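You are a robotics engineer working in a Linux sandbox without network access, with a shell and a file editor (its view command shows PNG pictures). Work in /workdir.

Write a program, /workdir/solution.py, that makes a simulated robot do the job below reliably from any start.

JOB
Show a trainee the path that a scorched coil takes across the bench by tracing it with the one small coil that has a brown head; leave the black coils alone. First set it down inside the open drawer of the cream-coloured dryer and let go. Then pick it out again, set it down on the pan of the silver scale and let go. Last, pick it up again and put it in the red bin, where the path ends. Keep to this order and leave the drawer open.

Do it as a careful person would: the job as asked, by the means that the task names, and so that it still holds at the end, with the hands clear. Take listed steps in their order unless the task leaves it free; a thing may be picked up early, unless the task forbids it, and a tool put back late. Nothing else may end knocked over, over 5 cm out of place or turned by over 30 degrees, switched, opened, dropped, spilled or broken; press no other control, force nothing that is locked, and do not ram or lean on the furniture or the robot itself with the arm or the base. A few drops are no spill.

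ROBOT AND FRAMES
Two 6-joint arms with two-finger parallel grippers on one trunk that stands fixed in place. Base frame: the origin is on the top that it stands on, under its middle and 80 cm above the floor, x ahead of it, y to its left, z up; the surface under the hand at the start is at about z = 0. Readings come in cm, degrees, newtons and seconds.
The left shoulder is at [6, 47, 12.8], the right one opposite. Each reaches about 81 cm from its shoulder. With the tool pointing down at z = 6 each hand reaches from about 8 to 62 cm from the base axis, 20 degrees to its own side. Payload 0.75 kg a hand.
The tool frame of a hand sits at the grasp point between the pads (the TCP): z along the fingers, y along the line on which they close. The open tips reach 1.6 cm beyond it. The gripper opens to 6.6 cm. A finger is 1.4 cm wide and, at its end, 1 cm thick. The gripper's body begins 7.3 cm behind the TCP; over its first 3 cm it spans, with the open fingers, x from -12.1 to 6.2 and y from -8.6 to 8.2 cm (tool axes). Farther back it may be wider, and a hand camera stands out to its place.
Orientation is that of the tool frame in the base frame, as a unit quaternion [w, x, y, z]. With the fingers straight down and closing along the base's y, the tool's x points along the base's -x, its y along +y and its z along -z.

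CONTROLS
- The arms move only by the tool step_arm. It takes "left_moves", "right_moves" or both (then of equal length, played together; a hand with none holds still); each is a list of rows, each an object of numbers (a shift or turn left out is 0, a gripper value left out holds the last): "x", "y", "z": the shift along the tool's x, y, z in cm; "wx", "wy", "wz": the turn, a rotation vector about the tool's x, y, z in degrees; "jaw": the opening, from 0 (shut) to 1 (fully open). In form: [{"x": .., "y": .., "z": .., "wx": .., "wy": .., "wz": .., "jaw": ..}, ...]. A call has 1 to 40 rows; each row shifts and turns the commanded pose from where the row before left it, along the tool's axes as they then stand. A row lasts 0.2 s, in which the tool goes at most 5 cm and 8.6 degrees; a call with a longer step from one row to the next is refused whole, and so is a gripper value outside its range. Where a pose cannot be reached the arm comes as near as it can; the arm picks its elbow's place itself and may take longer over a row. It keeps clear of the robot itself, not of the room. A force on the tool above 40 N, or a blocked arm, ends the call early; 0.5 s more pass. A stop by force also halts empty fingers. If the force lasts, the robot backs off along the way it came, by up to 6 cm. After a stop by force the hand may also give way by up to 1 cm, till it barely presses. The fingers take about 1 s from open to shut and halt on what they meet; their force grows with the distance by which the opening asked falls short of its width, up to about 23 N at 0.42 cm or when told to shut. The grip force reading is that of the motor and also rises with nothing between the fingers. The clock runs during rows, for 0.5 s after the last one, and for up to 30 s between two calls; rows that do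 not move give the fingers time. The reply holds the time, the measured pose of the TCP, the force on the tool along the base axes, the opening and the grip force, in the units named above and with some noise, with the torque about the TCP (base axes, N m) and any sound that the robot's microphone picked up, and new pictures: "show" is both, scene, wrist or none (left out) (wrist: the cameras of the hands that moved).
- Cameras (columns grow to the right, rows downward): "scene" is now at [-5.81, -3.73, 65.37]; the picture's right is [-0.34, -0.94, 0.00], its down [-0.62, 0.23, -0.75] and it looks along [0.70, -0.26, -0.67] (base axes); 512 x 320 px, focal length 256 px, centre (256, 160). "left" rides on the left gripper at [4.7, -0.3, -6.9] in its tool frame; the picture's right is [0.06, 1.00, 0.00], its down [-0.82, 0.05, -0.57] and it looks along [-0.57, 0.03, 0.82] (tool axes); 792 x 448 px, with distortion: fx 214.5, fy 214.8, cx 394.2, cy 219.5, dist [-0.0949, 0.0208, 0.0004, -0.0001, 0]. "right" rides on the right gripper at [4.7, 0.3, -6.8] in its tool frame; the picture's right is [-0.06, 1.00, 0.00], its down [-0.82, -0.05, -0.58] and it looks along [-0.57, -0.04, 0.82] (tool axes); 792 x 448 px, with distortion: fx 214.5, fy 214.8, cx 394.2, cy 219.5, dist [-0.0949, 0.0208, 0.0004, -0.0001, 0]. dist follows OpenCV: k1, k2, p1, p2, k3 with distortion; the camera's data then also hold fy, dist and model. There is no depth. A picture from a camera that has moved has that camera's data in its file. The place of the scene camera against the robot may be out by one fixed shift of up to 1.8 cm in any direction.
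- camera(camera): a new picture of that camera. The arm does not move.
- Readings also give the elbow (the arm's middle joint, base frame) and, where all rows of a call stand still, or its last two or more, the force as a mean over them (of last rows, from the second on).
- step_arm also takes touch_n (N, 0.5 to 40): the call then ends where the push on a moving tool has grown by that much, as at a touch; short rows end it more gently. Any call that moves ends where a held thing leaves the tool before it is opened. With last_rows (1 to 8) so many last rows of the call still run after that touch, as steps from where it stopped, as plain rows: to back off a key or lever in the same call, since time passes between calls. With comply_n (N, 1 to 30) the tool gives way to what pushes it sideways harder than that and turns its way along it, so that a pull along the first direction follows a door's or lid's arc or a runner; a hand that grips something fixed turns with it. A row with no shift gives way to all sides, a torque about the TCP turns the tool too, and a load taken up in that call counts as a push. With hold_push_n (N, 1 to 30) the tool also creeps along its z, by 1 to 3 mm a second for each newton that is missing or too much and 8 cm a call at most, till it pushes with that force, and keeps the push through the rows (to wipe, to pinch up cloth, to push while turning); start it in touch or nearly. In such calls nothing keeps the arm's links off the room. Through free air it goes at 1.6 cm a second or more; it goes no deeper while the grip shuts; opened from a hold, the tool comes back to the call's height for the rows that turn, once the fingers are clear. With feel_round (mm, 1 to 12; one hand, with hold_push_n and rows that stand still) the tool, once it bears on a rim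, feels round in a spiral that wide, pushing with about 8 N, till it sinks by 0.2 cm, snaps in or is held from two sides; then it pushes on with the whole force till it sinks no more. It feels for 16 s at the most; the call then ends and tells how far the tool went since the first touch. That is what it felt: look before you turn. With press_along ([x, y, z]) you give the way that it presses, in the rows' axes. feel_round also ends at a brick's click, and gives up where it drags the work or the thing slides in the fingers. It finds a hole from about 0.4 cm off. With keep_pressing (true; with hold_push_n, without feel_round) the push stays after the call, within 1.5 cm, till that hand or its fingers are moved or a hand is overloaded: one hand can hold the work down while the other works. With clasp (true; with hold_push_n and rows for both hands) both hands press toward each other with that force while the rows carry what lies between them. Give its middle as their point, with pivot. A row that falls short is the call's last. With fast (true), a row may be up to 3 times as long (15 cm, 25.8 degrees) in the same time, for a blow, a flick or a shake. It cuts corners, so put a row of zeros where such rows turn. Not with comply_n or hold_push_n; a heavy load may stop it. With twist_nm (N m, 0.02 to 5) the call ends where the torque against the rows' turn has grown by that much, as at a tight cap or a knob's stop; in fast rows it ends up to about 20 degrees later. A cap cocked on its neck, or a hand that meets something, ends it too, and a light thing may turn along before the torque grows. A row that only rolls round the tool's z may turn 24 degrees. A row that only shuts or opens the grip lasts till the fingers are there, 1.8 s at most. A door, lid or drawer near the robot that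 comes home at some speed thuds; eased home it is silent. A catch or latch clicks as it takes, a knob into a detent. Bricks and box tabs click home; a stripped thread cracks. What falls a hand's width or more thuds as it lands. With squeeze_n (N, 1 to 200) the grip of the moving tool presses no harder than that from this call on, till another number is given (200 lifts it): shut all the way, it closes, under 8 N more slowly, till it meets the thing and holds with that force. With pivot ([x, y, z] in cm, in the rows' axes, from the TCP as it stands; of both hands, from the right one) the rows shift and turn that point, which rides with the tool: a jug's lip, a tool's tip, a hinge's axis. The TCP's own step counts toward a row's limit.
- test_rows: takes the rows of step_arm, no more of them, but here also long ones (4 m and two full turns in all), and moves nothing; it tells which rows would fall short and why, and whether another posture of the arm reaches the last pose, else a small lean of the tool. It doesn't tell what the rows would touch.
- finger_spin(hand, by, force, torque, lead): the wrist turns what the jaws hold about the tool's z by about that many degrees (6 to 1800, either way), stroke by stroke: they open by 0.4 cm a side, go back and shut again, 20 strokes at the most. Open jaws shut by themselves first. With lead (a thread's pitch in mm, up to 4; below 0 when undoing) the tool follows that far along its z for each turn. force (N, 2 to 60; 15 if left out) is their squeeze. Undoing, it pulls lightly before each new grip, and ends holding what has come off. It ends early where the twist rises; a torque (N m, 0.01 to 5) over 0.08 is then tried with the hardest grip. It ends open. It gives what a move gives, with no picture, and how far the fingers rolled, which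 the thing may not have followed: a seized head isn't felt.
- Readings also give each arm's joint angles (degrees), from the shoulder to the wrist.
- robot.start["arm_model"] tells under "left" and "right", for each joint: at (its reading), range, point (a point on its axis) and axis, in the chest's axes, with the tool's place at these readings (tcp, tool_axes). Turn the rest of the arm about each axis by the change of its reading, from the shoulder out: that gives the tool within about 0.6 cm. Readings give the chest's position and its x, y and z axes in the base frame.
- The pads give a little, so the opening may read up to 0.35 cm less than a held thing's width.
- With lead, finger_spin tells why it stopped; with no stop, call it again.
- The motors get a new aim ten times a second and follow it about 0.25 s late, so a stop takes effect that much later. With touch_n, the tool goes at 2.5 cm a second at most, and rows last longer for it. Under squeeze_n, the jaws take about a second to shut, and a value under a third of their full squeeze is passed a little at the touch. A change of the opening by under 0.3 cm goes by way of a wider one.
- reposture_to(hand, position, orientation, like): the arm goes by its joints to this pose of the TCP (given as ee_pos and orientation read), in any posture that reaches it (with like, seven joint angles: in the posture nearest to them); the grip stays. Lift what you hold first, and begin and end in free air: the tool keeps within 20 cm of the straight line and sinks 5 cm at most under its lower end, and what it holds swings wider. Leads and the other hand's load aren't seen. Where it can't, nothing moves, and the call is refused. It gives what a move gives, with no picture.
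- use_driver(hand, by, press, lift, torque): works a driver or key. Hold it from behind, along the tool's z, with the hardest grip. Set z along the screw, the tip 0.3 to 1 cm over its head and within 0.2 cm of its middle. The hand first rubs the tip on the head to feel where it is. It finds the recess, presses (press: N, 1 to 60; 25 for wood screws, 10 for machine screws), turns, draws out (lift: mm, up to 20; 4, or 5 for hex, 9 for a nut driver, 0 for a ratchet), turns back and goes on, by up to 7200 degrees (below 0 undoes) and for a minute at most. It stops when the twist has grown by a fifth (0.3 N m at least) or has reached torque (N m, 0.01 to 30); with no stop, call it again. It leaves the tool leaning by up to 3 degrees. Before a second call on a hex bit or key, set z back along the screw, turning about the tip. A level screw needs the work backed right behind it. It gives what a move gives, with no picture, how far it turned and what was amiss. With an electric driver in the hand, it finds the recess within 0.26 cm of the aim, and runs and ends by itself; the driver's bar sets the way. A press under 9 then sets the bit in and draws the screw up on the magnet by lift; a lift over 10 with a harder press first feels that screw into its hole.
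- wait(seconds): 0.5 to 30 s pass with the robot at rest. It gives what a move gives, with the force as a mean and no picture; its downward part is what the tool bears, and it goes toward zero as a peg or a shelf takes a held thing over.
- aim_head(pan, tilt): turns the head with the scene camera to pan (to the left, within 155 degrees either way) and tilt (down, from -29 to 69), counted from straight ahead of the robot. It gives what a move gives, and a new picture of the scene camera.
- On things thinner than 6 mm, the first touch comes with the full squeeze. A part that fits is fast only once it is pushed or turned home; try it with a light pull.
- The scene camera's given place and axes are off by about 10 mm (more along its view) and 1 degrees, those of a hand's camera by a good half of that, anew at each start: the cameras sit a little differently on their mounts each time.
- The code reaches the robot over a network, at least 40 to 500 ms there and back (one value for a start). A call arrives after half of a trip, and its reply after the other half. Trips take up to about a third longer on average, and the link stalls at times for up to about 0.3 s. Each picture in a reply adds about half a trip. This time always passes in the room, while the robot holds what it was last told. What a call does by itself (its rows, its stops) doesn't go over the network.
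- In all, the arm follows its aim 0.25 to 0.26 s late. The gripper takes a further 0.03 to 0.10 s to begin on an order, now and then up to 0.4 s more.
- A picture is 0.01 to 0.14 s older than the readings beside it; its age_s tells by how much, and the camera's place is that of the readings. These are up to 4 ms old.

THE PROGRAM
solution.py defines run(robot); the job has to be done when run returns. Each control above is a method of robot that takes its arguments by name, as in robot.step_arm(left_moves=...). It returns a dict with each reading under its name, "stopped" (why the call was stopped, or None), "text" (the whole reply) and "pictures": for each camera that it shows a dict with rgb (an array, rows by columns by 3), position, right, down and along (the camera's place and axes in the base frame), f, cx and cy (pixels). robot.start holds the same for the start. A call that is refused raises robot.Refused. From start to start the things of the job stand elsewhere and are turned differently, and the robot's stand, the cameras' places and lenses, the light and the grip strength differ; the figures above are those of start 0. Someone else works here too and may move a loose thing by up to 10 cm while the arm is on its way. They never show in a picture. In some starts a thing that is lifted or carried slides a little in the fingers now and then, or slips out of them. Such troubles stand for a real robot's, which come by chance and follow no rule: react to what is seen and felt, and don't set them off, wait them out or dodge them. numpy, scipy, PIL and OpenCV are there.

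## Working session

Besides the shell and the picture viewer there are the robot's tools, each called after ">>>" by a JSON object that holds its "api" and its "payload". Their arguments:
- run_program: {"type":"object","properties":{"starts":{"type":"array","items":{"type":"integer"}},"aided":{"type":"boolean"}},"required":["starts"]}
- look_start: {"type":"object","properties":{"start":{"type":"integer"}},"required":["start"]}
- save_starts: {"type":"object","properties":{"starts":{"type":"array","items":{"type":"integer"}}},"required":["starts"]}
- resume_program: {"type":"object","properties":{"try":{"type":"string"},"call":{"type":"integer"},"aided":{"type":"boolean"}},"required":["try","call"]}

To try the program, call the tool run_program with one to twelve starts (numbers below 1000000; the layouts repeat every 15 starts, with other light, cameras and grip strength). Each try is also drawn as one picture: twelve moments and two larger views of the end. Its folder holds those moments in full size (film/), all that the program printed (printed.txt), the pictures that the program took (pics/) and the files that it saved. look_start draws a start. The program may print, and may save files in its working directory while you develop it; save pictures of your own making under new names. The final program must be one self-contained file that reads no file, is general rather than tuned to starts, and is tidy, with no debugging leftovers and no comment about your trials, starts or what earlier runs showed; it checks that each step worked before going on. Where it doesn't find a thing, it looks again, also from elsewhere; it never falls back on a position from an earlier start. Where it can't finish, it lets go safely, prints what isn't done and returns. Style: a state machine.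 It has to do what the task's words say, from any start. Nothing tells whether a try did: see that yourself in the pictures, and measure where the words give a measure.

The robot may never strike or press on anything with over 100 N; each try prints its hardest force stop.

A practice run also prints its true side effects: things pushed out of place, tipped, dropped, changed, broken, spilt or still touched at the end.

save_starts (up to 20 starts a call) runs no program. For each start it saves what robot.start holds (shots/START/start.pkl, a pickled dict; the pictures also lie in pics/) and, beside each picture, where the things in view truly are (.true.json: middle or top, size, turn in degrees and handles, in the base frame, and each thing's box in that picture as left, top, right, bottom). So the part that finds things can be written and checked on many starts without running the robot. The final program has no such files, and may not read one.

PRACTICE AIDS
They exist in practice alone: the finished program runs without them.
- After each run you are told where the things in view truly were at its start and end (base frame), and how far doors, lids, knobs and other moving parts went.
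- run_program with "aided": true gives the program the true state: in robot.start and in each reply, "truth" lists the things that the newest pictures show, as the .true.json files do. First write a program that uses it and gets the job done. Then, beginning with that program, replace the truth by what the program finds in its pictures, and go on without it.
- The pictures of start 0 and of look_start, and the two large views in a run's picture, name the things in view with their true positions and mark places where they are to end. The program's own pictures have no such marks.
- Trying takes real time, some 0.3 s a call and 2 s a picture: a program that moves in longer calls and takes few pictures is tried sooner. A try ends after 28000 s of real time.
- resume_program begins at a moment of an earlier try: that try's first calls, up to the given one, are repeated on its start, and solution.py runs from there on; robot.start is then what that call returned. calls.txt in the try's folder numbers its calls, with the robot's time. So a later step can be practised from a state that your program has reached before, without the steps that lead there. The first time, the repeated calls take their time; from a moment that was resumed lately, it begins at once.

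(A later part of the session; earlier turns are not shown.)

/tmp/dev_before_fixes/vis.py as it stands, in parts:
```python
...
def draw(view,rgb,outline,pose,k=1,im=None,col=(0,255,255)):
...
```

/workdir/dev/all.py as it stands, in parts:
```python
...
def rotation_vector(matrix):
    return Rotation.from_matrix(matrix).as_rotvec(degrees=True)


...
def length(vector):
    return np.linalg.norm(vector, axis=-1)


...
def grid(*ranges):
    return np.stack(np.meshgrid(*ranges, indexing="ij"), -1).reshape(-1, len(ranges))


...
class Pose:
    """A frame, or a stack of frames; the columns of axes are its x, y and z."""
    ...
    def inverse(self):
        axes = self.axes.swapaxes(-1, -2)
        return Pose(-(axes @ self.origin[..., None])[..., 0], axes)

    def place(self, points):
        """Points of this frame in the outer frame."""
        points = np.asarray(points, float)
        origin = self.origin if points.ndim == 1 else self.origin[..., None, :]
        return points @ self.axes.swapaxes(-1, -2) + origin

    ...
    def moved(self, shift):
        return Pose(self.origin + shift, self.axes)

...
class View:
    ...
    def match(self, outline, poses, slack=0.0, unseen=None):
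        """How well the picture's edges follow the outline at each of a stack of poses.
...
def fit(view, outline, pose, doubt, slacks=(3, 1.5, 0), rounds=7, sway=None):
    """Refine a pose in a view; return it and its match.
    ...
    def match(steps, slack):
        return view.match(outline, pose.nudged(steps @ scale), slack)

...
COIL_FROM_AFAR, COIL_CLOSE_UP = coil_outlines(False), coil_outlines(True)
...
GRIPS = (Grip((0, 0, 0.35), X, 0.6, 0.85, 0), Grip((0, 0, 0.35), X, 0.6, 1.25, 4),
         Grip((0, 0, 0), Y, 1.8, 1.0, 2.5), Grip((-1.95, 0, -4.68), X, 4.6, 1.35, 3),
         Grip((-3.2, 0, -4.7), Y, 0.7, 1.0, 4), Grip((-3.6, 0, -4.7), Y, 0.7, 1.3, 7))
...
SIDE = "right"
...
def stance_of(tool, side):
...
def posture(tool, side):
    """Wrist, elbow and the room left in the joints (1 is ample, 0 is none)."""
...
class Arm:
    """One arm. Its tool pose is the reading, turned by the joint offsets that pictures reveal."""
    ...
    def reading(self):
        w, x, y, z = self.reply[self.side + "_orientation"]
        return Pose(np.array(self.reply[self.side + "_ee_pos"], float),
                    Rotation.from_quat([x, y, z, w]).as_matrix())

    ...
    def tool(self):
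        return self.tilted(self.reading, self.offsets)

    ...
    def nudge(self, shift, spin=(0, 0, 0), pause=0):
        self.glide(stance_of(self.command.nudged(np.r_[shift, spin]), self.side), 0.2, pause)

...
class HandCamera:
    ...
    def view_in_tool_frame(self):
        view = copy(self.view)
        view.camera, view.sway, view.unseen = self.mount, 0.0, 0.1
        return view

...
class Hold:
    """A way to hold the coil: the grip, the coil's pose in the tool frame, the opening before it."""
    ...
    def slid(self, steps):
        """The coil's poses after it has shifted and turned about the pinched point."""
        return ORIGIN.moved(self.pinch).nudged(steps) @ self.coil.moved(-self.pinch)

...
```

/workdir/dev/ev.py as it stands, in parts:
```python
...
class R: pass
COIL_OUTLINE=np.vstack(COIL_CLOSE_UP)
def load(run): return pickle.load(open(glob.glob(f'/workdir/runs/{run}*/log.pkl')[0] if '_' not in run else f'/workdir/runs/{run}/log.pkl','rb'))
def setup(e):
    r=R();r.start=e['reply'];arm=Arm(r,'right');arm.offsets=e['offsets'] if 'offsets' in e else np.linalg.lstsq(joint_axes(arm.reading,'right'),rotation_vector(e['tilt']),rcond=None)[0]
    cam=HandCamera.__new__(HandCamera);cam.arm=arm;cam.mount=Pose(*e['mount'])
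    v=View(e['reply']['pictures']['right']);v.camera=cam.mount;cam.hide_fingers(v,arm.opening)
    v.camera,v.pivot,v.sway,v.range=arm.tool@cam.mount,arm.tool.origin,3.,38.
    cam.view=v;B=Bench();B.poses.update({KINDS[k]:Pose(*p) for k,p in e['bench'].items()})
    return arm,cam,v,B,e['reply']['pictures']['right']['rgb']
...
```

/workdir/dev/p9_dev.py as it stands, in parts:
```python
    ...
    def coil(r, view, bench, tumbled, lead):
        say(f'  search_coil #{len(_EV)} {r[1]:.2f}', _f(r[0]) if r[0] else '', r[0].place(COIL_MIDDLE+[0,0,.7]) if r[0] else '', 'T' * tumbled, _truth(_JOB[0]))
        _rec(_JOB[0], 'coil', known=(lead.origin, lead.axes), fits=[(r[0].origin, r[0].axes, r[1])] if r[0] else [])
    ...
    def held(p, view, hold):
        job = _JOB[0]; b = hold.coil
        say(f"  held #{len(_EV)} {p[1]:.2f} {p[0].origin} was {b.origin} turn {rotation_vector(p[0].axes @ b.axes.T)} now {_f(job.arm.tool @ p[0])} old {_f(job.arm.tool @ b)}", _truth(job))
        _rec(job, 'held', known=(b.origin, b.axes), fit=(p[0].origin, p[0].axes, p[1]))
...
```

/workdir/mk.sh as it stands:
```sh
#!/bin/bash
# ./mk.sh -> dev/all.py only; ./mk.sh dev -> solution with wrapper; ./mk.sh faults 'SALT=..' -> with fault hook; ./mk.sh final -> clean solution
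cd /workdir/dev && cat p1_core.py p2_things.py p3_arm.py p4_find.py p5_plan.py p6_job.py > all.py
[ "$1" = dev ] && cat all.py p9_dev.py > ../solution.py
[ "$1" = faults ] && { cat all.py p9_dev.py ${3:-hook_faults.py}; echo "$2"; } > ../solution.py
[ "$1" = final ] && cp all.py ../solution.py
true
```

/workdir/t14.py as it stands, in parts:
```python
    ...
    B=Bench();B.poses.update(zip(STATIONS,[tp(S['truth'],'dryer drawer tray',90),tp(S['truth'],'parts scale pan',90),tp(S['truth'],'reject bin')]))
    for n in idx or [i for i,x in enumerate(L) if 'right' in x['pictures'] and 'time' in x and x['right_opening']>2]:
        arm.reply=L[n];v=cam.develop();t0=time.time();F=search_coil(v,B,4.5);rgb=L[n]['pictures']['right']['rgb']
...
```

```bash
cd /workdir && f(){ grep -v "step n=\|^  search [dsrgp]" runs/017_start$1/trace.txt | sed 's/  */ /g'; }; f 162 | awk '/== carry leg 0/,/== find_coil leg 0/' | cut -c1-210 | head -20; echo; f 155 | awk '/== comb/,/== check leg 1/' | cut -c1-200 | head -34
```

```text
== carry leg 0 t 150.3 call 69 stance [ 80.6 14.4 12.1 -105.9 -25.3 6.2] op 0.57 TRUE [9.4, -31.6, 8.7] -115.0 1
 vantage [ -1.2 20.8 23.2 -15.6 -6.7 -24. ] on [ 34.8 -49.8 4. ]
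 held #5 0.40 [ 0.4 -0. 1.7] was [ 0.4 -0. 1.4] turn [-0.3 -0.2 -0.3] now [ 27.1 -47.6 25.2] yaw -107 tilt 1 old [ 27. -47.6 25.4] yaw -107 tilt 1 TRUE [27.1, -45.5, 23.2] -107.0 3
 locate #6 dryer's drawer 0.50 sup 0.65 [ 36.1 -49.4 0.2] yaw 0 tilt 1 lean [ 1. 1. -0.] was [ 34.8 -49.8 0. ] yaw -2 tilt 0 offsets [0. 0. 0. 0. 0.]
== set_down leg 0 t 157.5 call 72 stance [ -1.5 20.8 26.9 -17.3 -6.7 -21.8] op 0.57 TRUE [27.1, -45.5, 23.2] -107.0 3
 held #7 0.42 [1. 0. 0.2] was [ 0.4 -0. 1.4] turn [ -1.1 -38.9 0.3] now [ 34.3 -51.2 19.2] yaw -91 tilt 39 old [ 35.3 -51.2 18.4] yaw -92 tilt 0 TRUE [35.0, -49.1, 16.2] -90.0 1
 locate #8 dryer's drawer 0.41 sup 0.60 [ 35.5 -49. 0.2] yaw 0 tilt 0 lean [ 0. 0.1 -0. ] was [ 35.7 -49.2 0. ] yaw -1 tilt 0 offsets [-0.7 0.4 0.6 0.5 0.9]
== set_down leg 0 t 167.1 call 74 stance [ -8.3 29.5 19.8 6. 2.6 -24.5] op 0.57 TRUE [35.0, -49.1, 16.2] -90.0 1
 held #9 0.60 [0.6 0. 1.2] was [1. 0. 0.2] turn [ 0.8 37.8 -0.5] now [ 31.4 -50.2 17. ] yaw -150 tilt 38 old [ 31.4 -50. 18.1] yaw -151 tilt 1 TRUE [32.3, -47.7, 15.6] -148.0 40
 locate #10 dryer's drawer 0.42 sup 0.57 [ 35.1 -49.7 -0.4] yaw -2 tilt 0 lean [ 0.3 0.1 -0. ] was [ 35.5 -49. 0. ] yaw -1 tilt 0 offsets [-1.2 0.6 0.6 0.4 1.1]
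== set_down leg 0 t 179.9 call 76 stance [ -8.6 26.1 18.1 -51.4 10.2 10.1] op 0.57 TRUE [32.3, -47.7, 15.6] -148.0 40
 held #11 0.39 [0.5 0. 1.3] was [0.6 0. 1.2] turn [0.1 0.6 0.3] now [ 34.9 -51.7 17.7] yaw -93 tilt 2 old [ 34.9 -51.7 17.8] yaw -92 tilt 2 TRUE [34.7, -49.6, 15.5] -91.0 3
 locate #12 dryer's drawer 0.40 sup 0.62 [ 35.4 -49. 0.2] yaw -1 tilt 0 lean [-0.3 0. 0. ] was [ 35.1 -49.6 -0. ] yaw -2 tilt 0 offsets [-0.9 0.4 0.7 0.6 0.8]
== find_coil leg 0 t 224.6 call 96 stance [ -7.5 29.4 14.6 6.5 2.7 -22. ] op 3.17 TRUE [35.3, -48.9, 6.4] -90.0 0

== comb leg 0 t 92.7 call 31 stance [ 6.8 23.4 30.3 -26.9 -6.7 -8.9] op 3.21 TRUE [30.5, -36.1, 2.3] -132.0 90
 vantage [ 8.8 23.3 20.4 -48.9 -9.5 -5.8] on [ 30. -45. 4.5]
 search_coil #5 0.51 [ 32.5 -37.4 -0.1] yaw -128 tilt 93 [ 31.1 -38.7 1.9] T TRUE [30.5, -36.1, 2.3] -132.0 90
== check leg 0 t 96.6 call 33 stance [ 8.4 23.4 20.6 -48.6 -9. -6.3] op 3.21 TRUE [30.5, -36.1, 2.3] -132.0 90
== approach leg 0 t 96.6 call 33 stance [ 8.4 23.4 20.6 -48.6 -9. -6.3] op 3.21 TRUE [30.5, -36.1, 2.3] -132.0 90
 hold 0.7 2.5 cost 11.0 [ 15.9 24.6 4.3 29.6 -19.8 34.8] -> 8.2 tilt 20 [ -9.1 30. 5.7 -37.1 -18.1 -23.9]
 search_coil #6 0.58 [ 33.1 -36.4 -0.1] yaw -102 tilt 93 [ 31.6 -37.6 2. ] T TRUE [30.5, -36.1, 2.3] -132.0 90
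 search_coil #7 0.60 [ 33. -36. 0.4] yaw -147 tilt 94 [ 31.7 -37.3 2.5] T TRUE [30.5, -36.1, 2.3] -132.0 90
 search_coil #8 0.52 [ 32.9 -35.9 0.5] yaw -81 tilt 95 [ 31.5 -37.1 2.6] T TRUE [30.5, -36.1, 2.3] -132.0 90
== grasp leg 0 t 141.2 call 43 stance [ 18.5 25.8 6.3 24.5 -17.3 40.5] op 2.49 TRUE [30.5, -36.1, 2.3] -132.0 90
 search_coil #9 0.53 [ 33.2 -35.4 0.7] yaw -82 tilt 94 [ 31.8 -36.7 2.8] T TRUE [30.5, -36.1, 2.3] -132.0 90
== carry leg 0 t 177.7 call 58 stance [ 19.1 25.2 9.6 27.4 -27.7 38.1] op 0.73 TRUE [30.2, -36.5, 7.3] -144.0 92
 vantage [ -5.8 20.4 22.5 -20.4 -10.2 -27.6] on [ 35.1 -53.4 4. ]
 held #10 0.47 [-6.3 -0. -0.1] was [-5.7 0. 0. ] turn [-0.6 -0.2 -1.7] now [ 31.2 -51.6 26. ] yaw -24 tilt 20 old [ 30.7 -51.4 25.5] yaw -26 tilt 20 TRUE [27.9, -49.5, 24.5] -22.0 20
 locate #11 dryer's drawer 0.46 sup 0.55 [ 34.7 -56.5 0.6] yaw -2 tilt 4 lean [ 3.5 -2.1 0. ] was [ 35.1 -53.4 0. ] yaw -1 tilt 0 offsets [0. 0. 0. 0. 0.]
== set_down leg 0 t 190.3 call 62 stance [ -6.1 20.4 22.8 -20.3 -6.3 -29.6] op 0.73 TRUE [27.9, -49.5, 24.5] -22.0 20
 held #12 0.47 [-6.4 -0. -0. ] was [-5.7 0. 0. ] turn [-1.9 -0.7 1.1] now [ 39.8 -57.7 14.7] yaw -45 tilt 20 old [ 39.4 -57.2 14.3] yaw -46 tilt 20 TRUE [37.0, -55.1, 12.8] -46.0 21
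 locate #13 dryer's drawer 0.31 sup 0.29 [ 35.7 -55. 0.9] yaw -2 tilt 2 lean [-1. 1.2 0. ] was [ 35.6 -55.2 0. ] yaw -2 tilt 0 offsets [ 0.8 -1.1 2.4 -1.2 0.6]
== carry leg 0 t 198.9 call 64 stance [-12.4 30.7 11.6 -34.1 -15.8 -24.3] op 0.73 TRUE [37.0, -55.1, 12.8] -46.0 21
 vantage [-10.5 21.2 22.5 -16.1 -8.1 -28.3] on [ 35.6 -55.2 4. ]
 held #14 0.45 [-6.1 -0. -0.2] was [-5.7 0. 0. ] turn [0.5 2. 1.3] now [ 31.5 -53.3 25.4] yaw -28 tilt 23 old [ 31.3 -53.1 25. ] yaw -27 tilt 21 TRUE [28.6, -51.2, 23.8] -25.0 21
 locate #15 dryer's drawer 0.42 sup 0.44 [ 34.1 -54.9 -1.8] yaw -1 tilt 11 lean [ -0.8 -10.8 0. ] was [ 35.6 -55.2 0. ] yaw -2 tilt 0 offsets [ 0.8 -1.1 2.4 -1.2 0.6]
== set_down leg 0 t 209.2 call 66 stance [-10.6 21.2 22.3 -16.3 -7.6 -28.6] op 0.73 TRUE [28.6, -51.2, 23.8] -25.0 21
 held #16 0.46 [-6.3 -0. -0.1] was [-5.7 0. 0. ] turn [-1.2 0.7 1. ] now [ 38.7 -57.2 15.1] yaw -45 tilt 21 old [ 38.4 -56.8 14.6] yaw -45 tilt 20 TRUE [36.0, -54.7, 13.1] -45.0 21
 locate #17 dryer's drawer 0.34 sup 0.37 [ 36.1 -55. 0.8] yaw -1 tilt 5 lean [-0.3 5.2 0. ] was [ 34.4 -54.9 -0. ] yaw -1 tilt 0 offsets [ 0.8 -1.6 2.2 -1.6 0.8]
== carry leg 0 t 218.2 call 68 stance [-12.2 29.6 11.9 -33.6 -15.5 -25. ] op 0.73 TRUE [36.0, -54.7, 13.1] -45.0 21
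 vantage [-10.5 19.9 22.5 -15.3 -7.7 -28.4] on [ 34.4 -54.9 4. ]
 held #18 0.42 [-5.8 0. -0.4] was [-5.7 0. 0. ] turn [-1.5 2.3 1.4] now [ 30. -52.8 25.4] yaw -26 tilt 23 old [ 30.1 -52.9 24.9] yaw -26 tilt 20 TRUE [27.4, -50.9, 23.7] -24.0 21
 locate #19 dryer's drawer 0.43 sup 0.50 [ 36. -55.4 0.8] yaw -2 tilt 2 lean [ 0.8 1.3 -0. ] was [ 34.4 -54.9 -0. ] yaw -1 tilt 0 offsets [ 0.8 -1.6 2.2 -1.6 0.8]
== set_down leg 0 t 228.3 call 70 stance [-10.6 20. 22.2 -14.9 -7. -27.4] op 0.73 TRUE [27.4, -50.9, 23.7] -24.0 21
 held #20 0.46 [-6.3 -0. -0.1] was [-5.7 0. 0. ] turn [-1.4 0.7 1.1] now [ 39.8 -57.4 14.8] yaw -46 tilt 21 old [ 39.5 -57. 14.4] yaw -46 tilt 20 TRUE [37.1, -54.9, 12.8] -47.0 21
 locate #21 dryer's drawer 0.35 sup 0.41 [ 35.7 -54.8 0.9] yaw -2 tilt 2 lean [-2.1 0.4 0. ] was [ 35.8 -55.1 0. ] yaw -2 tilt 0 offsets [ 1.1 -1.2 2.8 -1.4 0.4]
== find_coil leg 0 t 270.4 call 90 stance [-12. 30.4 10.7 -34. -17.1 -22.6] op 3.31 TRUE [36.1, -54.0, 6.4] -48.0 0
 hold 1.8 5.0 cost 3.4 [-16.1 34.8 9. -30.9 -15.4 -25.7] -> 1.3 tilt 0 [-16.6 31.5 9. -45.1 -35. -35.3]
```

```bash
cd /workdir && f(){ grep -v "step n=\|^  search [dsrgp]" runs/017_start$1/trace.txt | sed 's/  */ /g'; }; f 152 | awk '/== comb/,0' | cut -c1-150 | sed 's/TRUE.*//' | head -48; f 152 | tail -1; echo; f 154 | awk '/== comb/,0' | cut -c1-170 | head -12
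```

```text
== comb leg 0 t 97.5 call 32 stance [ 52. 21.9 30.3 23.2 5.8 -11.2] op 3.17 
 vantage [ 47.3 20.1 17.3 27.9 6.7 -10.7] on [ 20. -30. 1.5]
 search_coil #5 0.50 [ 24.6 -27.9 1.5] yaw 177 tilt 165 [ 27. -28.2 3. ] T 
== check leg 0 t 101.6 call 34 stance [ 47.6 20.5 17.4 27.5 6.7 -10. ] op 3.17 
== approach leg 0 t 101.6 call 34 stance [ 47.6 20.5 17.4 27.5 6.7 -10. ] op 3.17 
 hold 1.8 5.0 cost 3.8 [ 46.6 26.3 2.1 -50.5 -27. -22.3] -> 15.1 tilt 145 [ -3.5 29.5 5.2 49.7 9.6 -11.2]
 search_coil #6 0.48 [ 24.3 -29.2 0.9] yaw -180 tilt 164 [ 26.7 -29.4 2.4] T 
 search_coil #7 0.57 [ 24.6 -29.6 1.1] yaw 169 tilt 166 [ 26.9 -30.1 2.6] T 
 search_coil #8 0.50 [ 24.7 -29.9 1.1] yaw 163 tilt 150 [ 27.3 -30.7 1.8] T 
== grasp leg 0 t 146.8 call 42 stance [ 44.7 25.2 3.8 -56.7 -29.8 -20.4] op 5.01 
 search_coil #9 0.51 [ 24.9 -29.5 1.1] yaw 158 tilt 164 [ 27.1 -30.5 2.5] T 
== find_coil leg 0 t 176.3 call 49 stance [ 44. 25.1 8.7 -59.4 -18.9 -6.3] op 4.98 
 hold 4.6 6.6 cost 10.6 [ 37. 28. 6.1 -138.2 -7.3 49.6] -> 11.7 tilt 104 [ 10.2 31.5 6.3 102.7 -27.9 -8.9]
 vantage [ 40. 35.9 16.5 -124.9 -8. 37.4] on [ 27.2 -30.6 3.4]
 search_coil #10 0.46 [ 24.4 -28.6 0.9] yaw 176 tilt 168 [ 26.7 -28.8 2.4] T 
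== check leg 0 t 188.8 call 51 stance [ 40.2 36. 16.4 -125.1 -7.6 37.4] op 4.98 
== approach leg 0 t 188.8 call 51 stance [ 40.2 36. 16.4 -125.1 -7.6 37.4] op 4.98 
 hold 1.8 5.0 cost 5.1 [ 46.1 25.7 2.1 -50.1 -30.7 -25.7] -> 15.1 tilt 145 [ 5.8 29.6 5.2 -50.2 -13.4 -9.8]
 search_coil #11 0.53 [ 24.9 -29.5 0.6] yaw 163 tilt 151 [ 27.4 -30.4 1.4] T 
== approach leg 0 t 222.7 call 55 stance [ 46.1 25.8 13.5 -49.7 -31.2 -24.7] op 4.98 
 hold 4.6 6.6 cost 10.9 [ 35.6 29.1 4.8 -132.9 -11.8 48.7] -> 11.7 tilt 104 [ -8.2 31.3 6.2 -105.8 29. -10.9]
 search_coil #12 0.52 [ 24.9 -28.9 1.2] yaw 177 tilt 169 [ 27.2 -29.1 2.8] T 
== approach leg 0 t 247.2 call 59 stance [ 36.6 29. 16.1 -136.3 -14.6 46.7] op 6.63 
 hold 1.8 5.0 cost 4.8 [ 44.7 25.7 2.1 -47.8 -29.6 -26.9] -> 15.1 tilt 145 [ -3.6 29.5 5.2 48.7 11.9 -10.6]
 search_coil #13 0.53 [ 25. -29.4 0.4] yaw 168 tilt 152 [ 27.6 -29.9 1.2] T 
 search_coil #14 0.54 [ 25.1 -29.4 1. ] yaw 160 tilt 155 [ 27.5 -30.2 2. ] T 
== approach leg 0 t 289.2 call 67 stance [ 43.5 25.7 10.4 -53.4 -19.8 -10.3] op 5.01 
 hold 4.6 6.6 cost 10.9 [ 35.4 29.2 4.8 -134.8 -10.3 49.1] -> 11.7 tilt 104 [ -8.2 31.3 6.2 -105.8 29. -10.9]
 search_coil #15 0.53 [ 25. -29. 1.1] yaw 179 tilt 171 [ 27.2 -29.1 2.8] T 
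== approach leg 0 t 312.7 call 72 stance [ 37. 29.1 16.4 -140.8 -15.2 47. ] op 6.61 
 hold 1.8 5.0 cost 4.8 [ 44.5 25.7 2.1 -46.1 -28.8 -27.7] -> 15.0 tilt 145 [-3.5 29.5 5.2 49. 9.7 -9.4]
 search_coil #16 0.52 [ 25.1 -29.4 0.4] yaw -34 tilt 92 [ 27. -29.6 2.5] T 
== approach leg 0 t 337.6 call 77 stance [ 44.4 25.9 13.6 -45.7 -29.6 -26.8] op 5.02 
 hold 0.7 3.9 cost 7.5 [ 35.4 29.4 4.5 -42.4 6.7 7.4] -> 11.5 tilt 90 [ 5.4 28.3 7.5 69.6 -9.4 3.5]
 search_coil #17 0.54 [ 25.3 -27.9 1. ] yaw 177 tilt 165 [ 27.7 -28.1 2.4] T 
== approach leg 0 t 357.0 call 82 stance [ 36. 29.5 16.2 -43.4 5.1 8.1] op 3.88 
 hold 1.8 5.0 cost 6.8 [ 45.5 26.8 2.1 -48.9 -26.4 -23. ] -> 15.1 tilt 145 [ -3.5 29.5 5.2 50. 9.3 -11.8]
 search_coil #18 0.55 [ 25. -29.4 0.2] yaw 156 tilt 150 [ 27.4 -30.5 1. ] T 
== approach leg 0 t 374.6 call 87 stance [ 45.5 26.9 13.5 -48.6 -26.9 -22. ] op 5.03 
 hold 4.6 6.6 cost 11.0 [ 35. 28.8 4.8 -139.5 -6.2 49.8] -> 11.7 tilt 104 [ -8.2 31.3 6.2 -105.8 29. -10.9]
 search_coil #19 0.00 T 
== find_coil leg 0 t 395.5 call 91 stance [ 35.8 28.9 15.5 -142. -8.5 48.5] op 6.6 
 hold 4.6 6.6 cost 11.0 [ 35. 28.8 4.8 -139.5 -6.2 49.8] -> 11.7 tilt 104 [ -8.2 31.3 6.2 -105.8 29. -10.9]
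 vantage [ 38.4 36.4 15.4 -126.6 -6.9 37.7] on [ 27.8 -30.7 2.3]
 search_coil #20 0.48 [ 24.5 -28.7 0.9] yaw 177 tilt 169 [ 26.8 -28.8 2.4] T 
== check leg 0 t 402.7 call 93 stance [ 38.4 36.4 15.3 -126.9 -6.8 38.2] op 6.6 
== give_up leg 0 t 402.7 call 93 stance [ 38.4 36.4 15.3 -126.9 -6.8 38.2] op 6.6 
== give_up leg 0 t 402.7 call 93 stance [ 38.4 36.4 15.3 -126.9 -6.8 38.2] op 6.6 TRUE [27.6, -29.2, 3.0] -177.0 168

== comb leg 0 t 94.6 call 32 stance [ 54.8 21.7 29.5 -19.6 -6.1 -15.4] op 3.19 TRUE [21.4, -39.7, 0.7] 39.0 84
 vantage [ 60.2 17.5 17.1 -25.1 -7.5 -14.8] on [ 17.5 -30. 1.5]
 search_coil #5 0.51 [ 23.4 -39.8 0.5] yaw 38 tilt 85 [ 20.6 -39.5 0.4] T TRUE [21.4, -39.7, 0.7] 39.0 84
== check leg 0 t 98.9 call 34 stance [ 60.3 17.6 17.2 -24.9 -7.7 -14.6] op 3.19 TRUE [21.4, -39.7, 0.7] 39.0 84
== approach leg 0 t 98.9 call 34 stance [ 60.3 17.6 17.2 -24.9 -7.7 -14.6] op 3.19 TRUE [21.4, -39.7, 0.7] 39.0 84
 hold 4.6 6.6 cost 116.1 [ 38.3 16.1 1.7 -90.5 -20. 0.2] -> 3.6 tilt 84 [ 18.9 32.1 4.7 25.5 8.6 -18.1]
== find_coil leg 0 t 120.5 call 35 stance [ 60.2 17.3 22.9 -25.1 -7.8 -14.9] op 3.19 TRUE [21.4, -39.7, 0.7] 39.0 84
 hold 4.6 6.6 cost 116.1 [ 38.3 16.1 1.7 -90.5 -20. 0.2] -> 3.6 tilt 84 [ 18.9 32.1 4.7 25.5 8.6 -18.1]
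 vantage [ 44.7 16.3 16.1 -96.9 -19.9 2.4] on [ 20.2 -38.9 0.6]
 search_coil #6 0.45 [ 23.3 -40.2 0.6] yaw 37 tilt 81 [ 20.6 -39.8 0.3] T TRUE [21.4, -39.7, 0.7] 39.0 84
== check leg 0 t 135.1 call 38 stance [ 44.8 16.2 16.4 -97.1 -19.5 1.3] op 3.19 TRUE [21.4, -39.7, 0.7] 39.0 84
== approach leg 0 t 135.1 call 38 stance [ 44.8 16.2 16.4 -97.1 -19.5 1.3] op 3.19 TRUE [21.4, -39.7, 0.7] 39.0 84
```

```bash
cd /workdir && cat > t51.py <<'E'
import sys;sys.path.insert(0,'dev')
from ev import *
run=sys.argv[1];E=load(run)['events'];ims=[]
for i in map(int,sys.argv[2:]):
    e=E[i];arm,cam,v,B,rgb=setup(e);rgb=np.uint8(np.clip(rgb*1.5,0,255));k=3
    for im in (cv2.resize(rgb[:,:,::-1],None,fx=k,fy=k),draw(v,rgb,COIL_OUTLINE,arm.tool@Pose(*e['known']),k),draw(v,rgb,COIL_OUTLINE,arm.tool@Pose(*e['fit'][:2]),k)):
        ims.append(np.ascontiguousarray(im[130*k:300*k,330*k:470*k]))
cv2.imwrite('pics/m1.png',np.vstack([np.hstack(ims[i:i+3]) for i in range(0,len(ims),3)]))
E
python t51.py 017_start162 7 11
```

```text
(no output)
```

View /workdir/pics/m1.png

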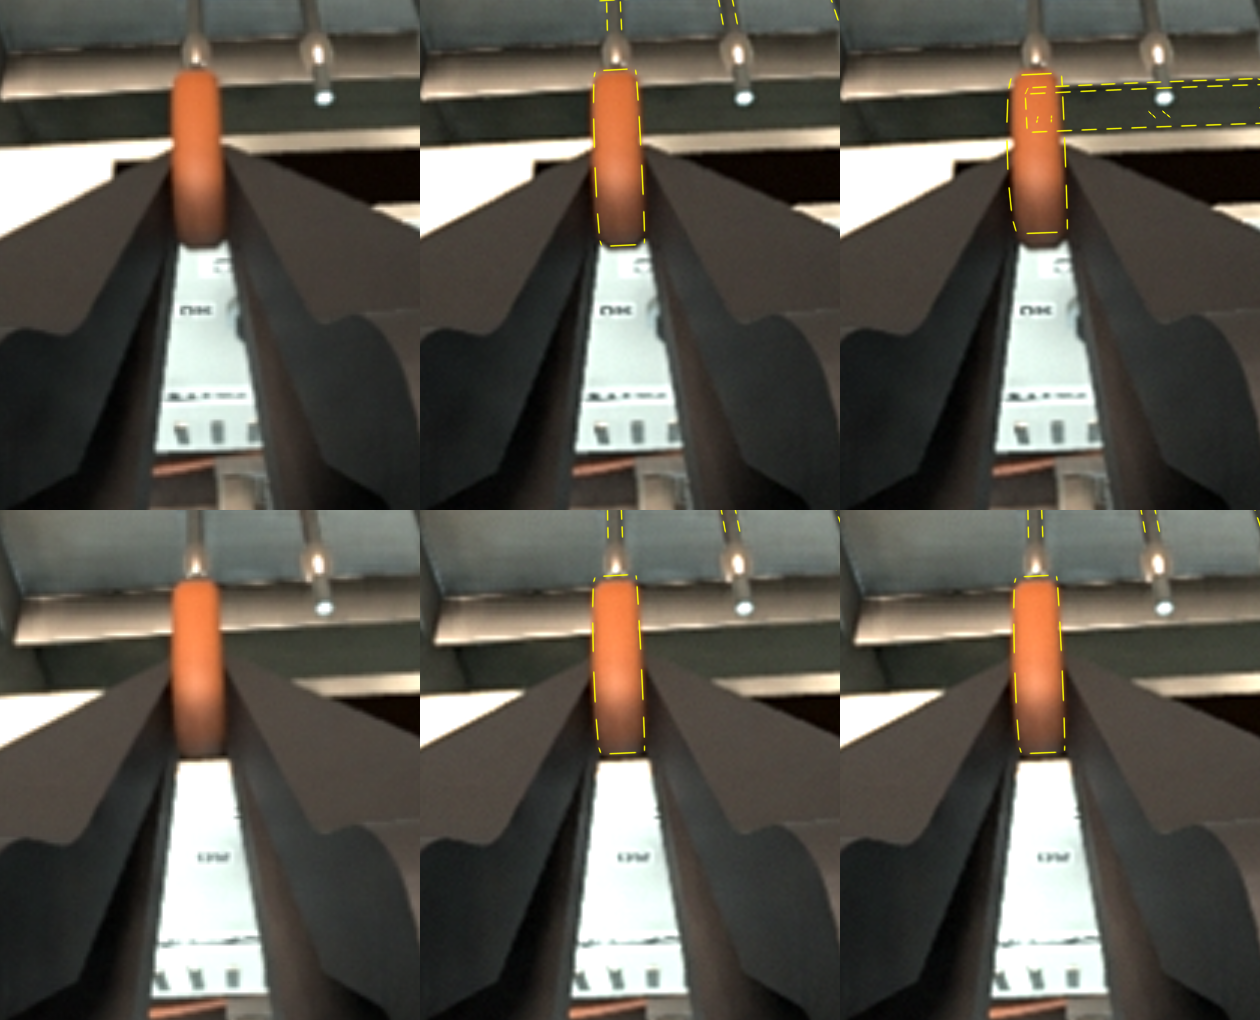

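```bash
cd /workdir && cat > t52.py <<'E'
import sys;sys.path.insert(0,'dev')
from ev import *
from multiprocessing import Pool
def cands(view,hold):
    outline,shifts=np.vstack(COIL_CLOSE_UP),np.arange(-.9,1,.3)
    steps=grid(shifts,[0],shifts,[0],range(-100,101,4),[0]);poses=hold.slid(steps)
    promise=view.match(outline,poses,3)-.03*length(steps[:,:3])-.0005*np.abs(steps[:,4])
    out=[]
    for k in range(4):
        i=np.argmax(promise-(k==0)*9*(np.abs(steps[:,4])>5))
        p,m=fit(view,outline,poses[i],(.3,.05,.4,1,3,1),(3,1.5,0))
        out.append((p,m));promise[np.abs(steps[:,4]-steps[i,4])<10]=-9
    return out
def job(f):
    run=f.split('/')[1];R=[];rng=np.random.default_rng(len(run)+int(run[-3:]))
    for i,e in enumerate(load(run)['events']):
        if e['what']!='held': continue
        known=Pose(*e['known'])
        if length(known.origin)>2.2 or abs(e['reply']['right_opening']-.58)>.08 or (run[-3:]=='162' and i==9): continue
        arm,cam,v,B,rgb=setup(e);v=cam.view_in_tool_frame()
        hold=Hold(GRIPS[0],known,3.8)
        for sw in (0,rng.choice([-1,1])*rng.uniform(10,60)):
            h=replace(hold,coil=hold.slid(np.r_[rng.uniform(-.5,.5),0,rng.uniform(-.5,.5),0,sw,0]*(sw!=0)))
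            R.append((run,i,sw,[(m,rotation_vector(p.axes@h.coil.axes.T)[1],rotation_vector(p.axes@known.axes.T)[1],length(p.place(GRIPS[0].point)-h.pinch)) for p,m in cands(v,h)]))
    return R
with Pool(2) as P: R=sum(P.map(job,sorted(glob.glob('runs/01[267]*/log.pkl')),1),[])
pickle.dump(R,open('/tmp/held.pkl','wb'));print(len(R))
E
time python t52.py
```

```text
368
real	4m58.583s
user	9m30.420s
sys	0m7.621s
```

```bash
cd /workdir && cat > t53.py <<'E'
import pickle,numpy as np
R=pickle.load(open('/tmp/held.pkl','rb'))
still=[r for r in R if r[2]==0];slid=[r for r in R if r[2]]
def adv(r):
    near=r[3][0][0];far=max([c for c in r[3][1:] if abs(c[1])>8] or [(0,0,0,0)])
    return far[0]-near,near,far
S=sorted(still,key=lambda r:-adv(r)[0])
print('still: advantage of a wrong swing');[print('  ',r[0],r[1],np.round(adv(r)[0],2),np.round(adv(r)[1],2),np.round(adv(r)[2],2)) for r in S[:8]]
print('near fit off by',np.percentile([abs(r[3][0][1]) for r in still],[50,90,97,100]).round(1))
T=[]
for r in slid:
    ok=[c for c in r[3] if abs(c[2])<7];bad=[c for c in r[3] if abs(c[2])>=7]
    T.append((max(ok)[0]-r[3][0][0] if ok else -1,max(ok)[0]-max(bad)[0] if ok and bad else 0))
print('slid: advantage of the true pose',np.percentile([t[0] for t in T],[1,3,10,25,50]).round(2))
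for base,per,cap in [(0,.0005,1),(0.03,0,1),(.05,0,1),(.08,0,1),(0,.002,.08),(0,.003,.06),(0,.004,.1)]:
    def pick(r):
        c=max(r[3],key=lambda c:c[0]-min(cap,base*(abs(c[1])>8)+per*abs(c[1]))-.03*c[3])
        return abs(c[2]) if c[0]>.3 else abs(r[2])
    print(base,per,cap,'false',sum(pick(r)>8 for r in still),'of',len(still),'missed',sum(pick(r)>8 for r in slid),'of',len(slid))
E
python t53.py
```

```text
still: advantage of a wrong swing
   017_start162 7 0.07 0.36 [  0.43 -39.22 -39.22   1.57]
   017_start157 7 0.06 0.29 [  0.34 -41.48 -41.48   1.59]
   016_start135 5 0.02 0.26 [  0.28 -16.64 -16.64   1.16]
   016_start137 5 0.02 0.28 [  0.29 -15.96 -15.96   1.43]
   017_start163 32 0.01 0.17 [ 0.18 68.52 68.52  0.55]
   017_start158 21 0.0 0.49 [ 0.49 -9.01 -9.01  0.8 ]
   012_start117 5 -0.02 0.42 [  0.4  -51.78 -51.78   1.21]
   017_start151 11 -0.02 0.31 [ 0.3  29.14 29.14  2.06]
near fit off by [1.1 3.  3.8 7.8]
slid: advantage of the true pose [-0.    0.    0.02  0.08  0.17]
0 0.0005 1 false 2 of 184 missed 10 of 184
0.03 0 1 false 0 of 184 missed 10 of 184
0.05 0 1 false 0 of 184 missed 10 of 184
0.08 0 1 false 0 of 184 missed 12 of 184
0 0.002 0.08 false 1 of 184 missed 10 of 184
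0 0.003 0.06 false 1 of 184 missed 10 of 184
0 0.004 0.1 false 0 of 184 missed 10 of 184
```

```bash
cd /workdir && for r in 016_start147 017_start162; do awk '/== approach leg 0/,/== carry leg 0/' runs/$r/trace.txt | sed 's/  */ /g' | cut -c1-130 | awk '/step n=4/{c++; if(c%6!=1) next} {print}' | head -32 | grep -v "search_coil"; done; cat > t54.py <<'E'
import sys;sys.path.insert(0,'dev')
from ev import *
for run in ('016_start147','017_start162','014_start132','016_start136','016_start137','016_start148'):
    L=load(run);e=L['events'][6 if '132' in run else 4];arm,*_=setup(e)
    w,el,room=posture(arm.reading,SIDE)
    print(run,e['reply']['right_joint angles'],stance_of(arm.reading,SIDE),'room',room,'wrist',w)
print([j['range'] for j in L['start']['arm_model']['right']['joints']] if 'joints' in L['start']['arm_model']['right'] else L['start']['arm_model']['right'])
E
python t54.py
```

```text
== approach leg 0 t 30.5 call 6 stance [ 73.4 18.8 18.3 -11.5 1.5 9.1] op 6.6 
 hold 0.6 3.8 cost 3.0 [ 80.5 14.8 6.5 -105.5 -24.1 6.7] -> 0.0 tilt 0 [-10. 28.5 9.5 -4.8 -2.1 -24.9]
 step n=2 t 37.3 at [11.31, -29.08, 18.19] err [0.09, 0.0, 0.08] rot [ 0.3 -0.6 0.1] F [0.8, 0.6, 3.5] op 3.8 
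 step n=2 t 38.9 at [12.26, -26.41, 18.0] err [0.01, -0.5, -0.19] rot [-0.6 0.1 0.1] F [-1.8, -10.4, -3.7] op 3.8 
 step n=19 t 43.5 at [9.55, -25.08, 18.3] err [-0.02, 0.21, 0.11] rot [0.2 0. 0.1] F [1.1, 4.3, 3.5] op 3.8 
 step n=4 t 45.0 at [8.63, -32.4, 11.54] err [0.24, 0.08, 0.1] rot [-0.8 -0.8 -0.1] F [-3.2, 9.8, 3.3] op 3.8 
 step n=1 t 46.0 at [8.58, -32.44, 11.47] err [0.19, 0.04, 0.03] rot [-0.7 -0.8 0. ] F [-1.9, 9.7, 2.1] op 3.8 
 step n=1 t 50.6 at [7.95, -32.45, 10.51] err [0.11, 0.08, 0.21] rot [ 0.5 -0.8 0.3] F [-1.4, -0.5, 6.9] op 3.8 
 step n=1 t 55.4 at [8.11, -32.59, 8.49] err [0.12, 0.02, 0.25] rot [ 0.3 -0.5 0.2] F [-1.7, -1.9, 6.5] op 3.8 
== grasp leg 0 t 55.4 call 15 stance [ 81.7 14.6 8.5 -108.3 -23.1 6.4] op 3.8 
 step n=1 t 58.7 at [8.18, -32.56, 8.12] err [0.18, 0.02, 0.33] rot [ 0.3 -0.5 -0.3] F [0.5, 0.8, 7.3] op 3.8 
 step n=4 t 64.9 at [8.11, -32.56, 7.19] err [0.11, 0.02, 0.2] rot [ 0.3 -0.5 -0.2] F [-1.8, 0.1, 7.3] op 3.8 
 step n=4 t 74.4 at [8.18, -32.66, 7.09] err [0.18, -0.08, 1.3] rot [ 0.1 -0.5 -0.2] F [-1.3, -1.4, 5.3] op 3.82 
 step n=4 t 83.7 at [8.2, -32.67, 7.05] err [0.2, -0.09, 2.46] rot [ 0.1 -0.5 -0.2] F [0.6, -0.8, 4.1] op 3.79 
 step n=4 t 93.2 at [8.21, -32.65, 7.02] err [0.21, -0.07, 3.63] rot [ 0. -0.6 -0.1] F [1.4, -1.2, 2.1] op 3.79 
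 step n=4 t 102.6 at [8.22, -32.6, 6.96] err [0.0, 0.0, 0.19] rot [-0. -0. 0.] F [2.3, 0.1, 5.3] op 3.77 
 step n=1 t 108.3 at [8.24, -32.6, 6.93] err [0.02, 0.0, 0.76] rot [-0. 0. 0.1] F [0.8, 0.4, 4.8] op 3.77 
 step n=2 t 113.6 at [8.24, -32.61, 6.9] err [0.02, -0.01, 0.73] rot [-0. -0.1 0.1] F [0.0, -2.5, 5.7] op 0.54 
 step n=11 t 116.5 at [8.31, -32.84, 12.32] err [0.09, -0.24, 0.15] rot [-1.4 -0.4 0.1] F [1.7, 1.9, -9.5] op 0.54 
== carry leg 0 t 116.5 call 50 stance [ 80.7 14.3 12.3 -106.7 -24.3 7. ] op 0.54 
== approach leg 0 t 38.9 call 6 stance [70. 18.1 18.4 -7.9 0.2 4.7] op 6.6 TRUE [9.4, -31.5, 3.4] -117.0 0
 hold 0.6 3.8 cost 2.8 [ 80.6 15. 6.5 -105.9 -24. 6.8] -> 0.0 tilt 0 [ -9.4 28.2 9.5 -7.4 -3.2 -24.8]
 step n=2 t 45.2 at [12.05, -30.1, 18.34] err [0.13, 0.01, -0.06] rot [-0.1 -0.5 -0.1] F [4.4, 6.3, 3.3] op 3.79 
 step n=2 t 46.7 at [13.44, -26.8, 18.08] err [0.03, -0.51, -0.26] rot [-0.3 -0.3 0. ] F [-1.1, -9.9, -5.0] op 3.79 
 step n=19 t 51.2 at [9.56, -25.37, 18.34] err [0.04, -0.09, 0.0] rot [ 0.1 -0.2 0.3] F [2.8, -5.1, -1.4] op 3.79 
 step n=4 t 52.6 at [8.61, -31.98, 12.74] err [0.21, 0.25, 0.08] rot [-0.6 -0.9 0. ] F [-2.1, 11.3, 2.3] op 3.79 
 step n=1 t 53.5 at [8.63, -32.07, 12.68] err [0.23, 0.16, 0.02] rot [-0.6 -0.9 0. ] F [-2.1, 10.6, 2.4] op 3.79 
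 step n=5 t 57.6 at [8.12, -32.59, 10.15] err [0.17, 0.06, -0.07] rot [-0.5 -1.2 0. ] F [-4.3, 10.6, 1.7] op 3.79 
 step n=1 t 58.5 at [8.12, -32.62, 10.12] err [0.17, 0.03, -0.1] rot [-0.5 -1.2 0. ] F [-3.0, 9.8, 1.6] op 3.79 
 step n=2 t 63.5 at [8.24, -32.55, 8.32] err [0.18, 0.15, 0.23] rot [ 0.5 -0.4 -0.1] F [0.7, 1.9, 7.3] op 3.79 
 step n=1 t 64.4 at [8.25, -32.57, 8.3] err [0.19, 0.13, 0.21] rot [ 0.4 -0.5 0. ] F [0.9, 0.4, 5.9] op 3.79 
== grasp leg 0 t 64.4 call 16 stance [ 81.1 14.6 8.3 -106.5 -24.6 5.2] op 3.79 TRUE [9.4, -31.5, 3.4] -117.0 0
 step n=4 t 74.0 at [8.23, -32.51, 7.38] err [0.17, 0.19, 0.29] rot [ 0.4 -0.6 0.3] F [-1.3, -0.2, 7.9] op 3.79 
 step n=4 t 83.0 at [8.32, -32.64, 7.26] err [0.26, 0.06, 1.37] rot [ 0.3 -0.6 0.1] F [1.1, -1.6, 4.8] op 3.79 
 step n=4 t 91.9 at [8.33, -32.64, 7.21] err [0.27, 0.06, 2.52] rot [ 0.2 -0.7 0.2] F [1.5, -0.3, 4.2] op 3.76 
 step n=4 t 100.8 at [8.29, -32.54, 7.08] err [0.23, 0.16, 3.59] rot [ 0.3 -0.7 0.4] F [-0.5, 0.4, 7.5] op 3.79 
 step n=4 t 109.8 at [8.31, -32.56, 7.01] err [0.0, 0.0, 0.19] rot [-0. -0. 0.] F [1.2, 0.6, 4.4] op 3.78 
 step n=4 t 118.8 at [8.33, -32.51, 6.97] err [0.02, 0.05, 1.35] rot [0.1 0. 0.2] F [0.2, 0.2, 6.7] op 3.73 
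 step n=4 t 127.7 at [8.34, -32.44, 6.81] err [0.03, 0.12, 2.39] rot [-0. 0. 0.2] F [0.5, 0.0, 5.1] op 3.77 
 step n=4 t 136.6 at [8.35, -32.43, 6.79] err [0.04, 0.13, 3.57] rot [-0. 0. 0.2] F [1.0, 1.1, 3.5] op 3.77 
 step n=1 t 141.9 at [8.36, -32.43, 6.77] err [0.05, 0.13, 4.15] rot [-0. 0. 0.2] F [0.5, 2.2, 3.2] op 3.73 
 step n=2 t 147.4 at [8.34, -32.49, 6.75] err [0.03, 0.07, 4.13] rot [ 0. -0. -0.1] F [-1.1, 0.2, 4.6] op 0.57 
 step n=11 t 150.3 at [8.35, -32.79, 12.12] err [0.04, -0.23, 3.5] rot [-1.3 -0.3 -0.4] F [1.9, 1.8, -10.0] op 0.57 
== carry leg 0 t 150.3 call 69 stance [ 80.6 14.4 12.1 -105.9 -25.3 6.2] op 0.57 TRUE [9.4, -31.6, 8.7] -115.0 1
016_start147 [106.9, -22.2, 0.0, 148.3, -19.5, 71.0, 142.3] [  81.2   14.6    6.9 -107.3  -23.6    5.9] room [ 3.1  2.  11.2  4.1  6.6  1.4] wrist [  0.6 -29.4  25.1]
017_start162 [107.9, -21.7, 0.0, 148.7, -20.9, 70.5, 142.9] [  80.8   14.8    6.8 -105.7  -24.8    4.9] room [ 3.1  2.  11.2  4.1  6.7  1.4] wrist [  0.3 -29.5  24.9]
014_start132 [112.4, -13.4, 0.0, 145.6, -22.3, 75.8, 150.7] [  82.4   14.7    6.7 -109.7  -32.2   11. ] room [ 3.   2.3 10.1  4.4  6.   1. ] wrist [ -2.1 -27.5  23.2]
016_start136 [100.5, -24.7, 0.0, 146.7, -2.3, 61.2, -54.1] [98.2 17.2  6.7 57.5 -2.1  3. ] room [ 3.   2.2 11.6  3.6  7.7  5.8] wrist [  2.7 -29.   26.7]
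016_start137 [94.0, -28.3, 0.0, 151.3, 18.6, 52.6, -77.5] [109.5  18.8   6.4  51.   12.6  -9.4] room [ 3.2  1.7 12.   2.9  9.   4.6] wrist [  4.9 -30.9  25.7]
016_start148 [81.5, -37.4, 0.0, 156.4, -3.9, 45.3, 5.5] [ 78.4  18.2   6.5  -0.2  -2.  -16. ] room [ 3.4  1.2 13.2  2.6  9.7  8.2] wrist [  7.9 -34.4  25.7]
{'at': [24.71, -12.18, 0.0, 79.31, 0.02, 113.25, 24.75], 'range': [[-175.0, 175.0], [-104.0, 70.0], [0.0, 0.0], [2.0, 178.0], [-175.0, 175.0], [-105.0, 126.0], [-175.0, 175.0]], 'point': [[6.0, -47.0, -4.8], [6.0, -47.0, 0.0], [6.0, -47.0, 0.0], [5.54, -47.21, 30.58], [22.28, -39.51, 38.36], [30.65, -35.66, 42.25], [30.58, -35.69, 31.77]], 'axis': [[0.0, 0.0, 1.0], [-0.418, 0.9085, 0.0], [0.0, 0.0, 0.0], [-0.418, 0.9085, 0.0], [0.837, 0.3851, 0.3888], [-0.4181, 0.9084, 0.0003], [-0.006, -0.0024, -1.0]], 'slides': [False, False, False, False, False, False, False], 'tcp': [30.53, -35.71, 22.27], 'tool_axes': [[-1.0, 0.0013, 0.0052], [0.0013, 1.0, -0.0024], [-0.0052, -0.0024, -1.0]]}
```

```bash
cd /workdir && ./mk.sh && cat dev/all.py > solution.py && cat >> solution.py <<'E'


def run(robot):
    np.set_printoptions(precision=2, suppress=True)
    arm = Arm(robot, SIDE)
    def ask(goal):
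        s = arm.reading.inverse() @ goal
        row = dict(zip(("x", "y", "z", "wx", "wy", "wz"), [*s.origin.tolist(), *rotation_vector(s.axes).tolist()]))
        return robot.test_rows(right_moves=[row])
    print(stance_of(arm.reading, SIDE))
    for dz in (0.5, 2.0):
        r = ask(arm.reading.moved(-dz * Z)); print(dz, {k: v for k, v in r.items() if k != 'pictures'})
    for i in range(7):
        arm.nudge(-0.3 * Z, pause=3)
        t = arm.reply['text']
        print(arm.reading.origin, [l[:300] for l in t.split('\n') if not l.startswith(('left_', 'right_', 'chest', 'head', 'time'))])
    print(sorted(arm.reply))
E
```

```text
(no output)
```

>>> {"api": "resume_program", "payload": {"try": "016_start147", "call": 15}}

```text
start 147: the program ran to its end; ended at 65 s after 9 calls; force stops 0; side effects: none; picture: runs/018_start147/film.png
truly, at the start (base frame, cm): coil part middle [9.4, -31.5, 3.4], turned -117.0 degrees; dryer drawer tray top [35.0, -49.0, 3.0], turned -90.0 degrees; parts scale pan top [27.1, -25.5, 1.8], turned -90.0 degrees; reject bin middle [15.1, 4.6, 2.5], turned 160.0 degrees; coil part middle [38.4, 48.8, 14.2], turned -92.0 degrees; coil part middle [47.2, 48.6, 14.2], turned -91.0 degrees; coil part middle [47.1, 42.5, 14.2], turned -91.0 degrees; coil part middle [47.3, 54.7, 14.2], turned -91.0 degrees; coil part middle [29.5, 42.9, 14.2], turned -91.0 degrees; coil part middle [38.2, 36.6, 14.2], turned -91.0 degrees; coil part middle [29.7, 55.0, 14.2], turned -91.0 degrees; coil part middle [38.7, 61.0, 14.2], turned -91.0 degrees; coil part middle [47.0, 36.5, 14.2], turned -91.0 degrees; rework tray middle [45.0, 48.5, 6.0], turned -91.0 degrees; coil part middle [29.8, 61.2, 14.2], turned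 -90.0 degrees; dryer drawer middle [30.5, -49.0, 4.9], slid to 16.0 (shut 0.0, open 16.0)
truly, at the end (base frame, cm): coil part middle [9.4, -31.5, 3.4], turned -117.0 degrees; dryer drawer tray top [35.0, -49.0, 3.0], turned -90.0 degrees; parts scale pan top [27.1, -25.5, 1.8], turned -90.0 degrees; reject bin middle [15.1, 4.6, 2.5], turned 160.0 degrees; parts scale tare button middle [16.7, -31.0, 1.9], slid to -0.0 (shut 0.0, open 0.2); coil part middle [38.4, 48.8, 14.2], turned -92.0 degrees; coil part middle [47.2, 48.6, 14.2], turned -91.0 degrees; coil part middle [47.1, 42.5, 14.2], turned -91.0 degrees; coil part middle [47.3, 54.7, 14.2], turned -91.0 degrees; coil part middle [29.5, 42.9, 14.2], turned -91.0 degrees; coil part middle [38.2, 36.6, 14.2], turned -91.0 degrees; coil part middle [29.7, 55.0, 14.2], turned -91.0 degrees; coil part middle [38.7, 61.0, 14.2], turned -91.0 degrees; coil part middle [47.0, 36.5, 14.2], turned -91.0 degrees; parts scale middle [25.3, -25.5, 0.9], turned -90.0 degrees; coil part middle [47.4, 60.9, 14.2], turned -91.0 degrees
truly, parts that move: dryer drawer slides from 0 (shut) to 160 (open) mm: 160 at the start, 160 to 160 on the way, 160 at the end; tenth test probe slides from 0 (shut) to 6 (open) mm: -0 at the start, -0 to -0 on the way, -0 at the end; parts scale tare button slides from 0 (shut) to 2 (open) mm: -0 at the start, -0 to -0 on the way, -0 at the end
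[  81.7    14.55    8.5  -108.41  -23.08    6.33]
0.5 {'stopped': None, 'text': 'every row is in reach', 'every row is in reach': ''}
2.0 {'stopped': None, 'text': "right hand would fall short: row 1 (row 1: the arm would meet the robot's body; short by 0.7 cm and 0.0 degrees; no clear posture reaches the last pose from here; it does with the tool turned by [-12.0, 6.0, -6.0] degrees about the base axes)", 'right hand would fall short': "row 1 (row 1: the arm would meet the robot's body; short by 0.7 cm and 0.0 degrees; no clear posture reaches the last pose from here; it does with the tool turned by [-12.0, 6.0, -6.0] degrees about the base axes)"}
[  8.09 -32.59   8.27] ["right joints allow a turn about the tool's z of: [30.0, -310.0]"]
[  8.1  -32.66   7.92] ["right joints allow a turn about the tool's z of: [30.0, -310.0]"]
[  8.1  -32.59   7.58] ["right joints allow a turn about the tool's z of: [30.0, -310.0]"]
[  8.1  -32.61   7.29] ["right joints allow a turn about the tool's z of: [10.0, 0.0]"]
[  8.11 -32.65   7.26] ["right joints allow a turn about the tool's z of: [10.0, 0.0]"]
[  8.12 -32.66   7.25] ["right hand out of reach, approached as far as the arm can: row 1 (row 1: the arm would meet the robot's body; short by 0.4 cm and 0.0 degrees)", "right joints allow a turn about the tool's z of: [10.0, 0.0]"]
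[  8.15 -32.67   7.26] ["right hand out of reach, approached as far as the arm can: row 1 (row 1: the arm would meet the robot's body; short by 0.3 cm and 0.0 degrees)", "right joints allow a turn about the tool's z of: [10.0, 0.0]"]
['chest axes', 'chest position', 'head pan, tilt', 'left_contact_force', 'left_ee_pos', 'left_elbow', 'left_grasp_force', 'left_joint angles', 'left_moment', 'left_opening', 'left_orientation', 'pictures', 'right hand out of reach, approached as far as the arm can', "right joints allow a turn about the tool's z of", 'right_contact_force', 'right_ee_pos', 'right_elbow', 'right_grasp_force', 'right_joint angles', 'right_moment', 'right_opening', 'right_orientation', 'stopped', 'text', 'time']
```

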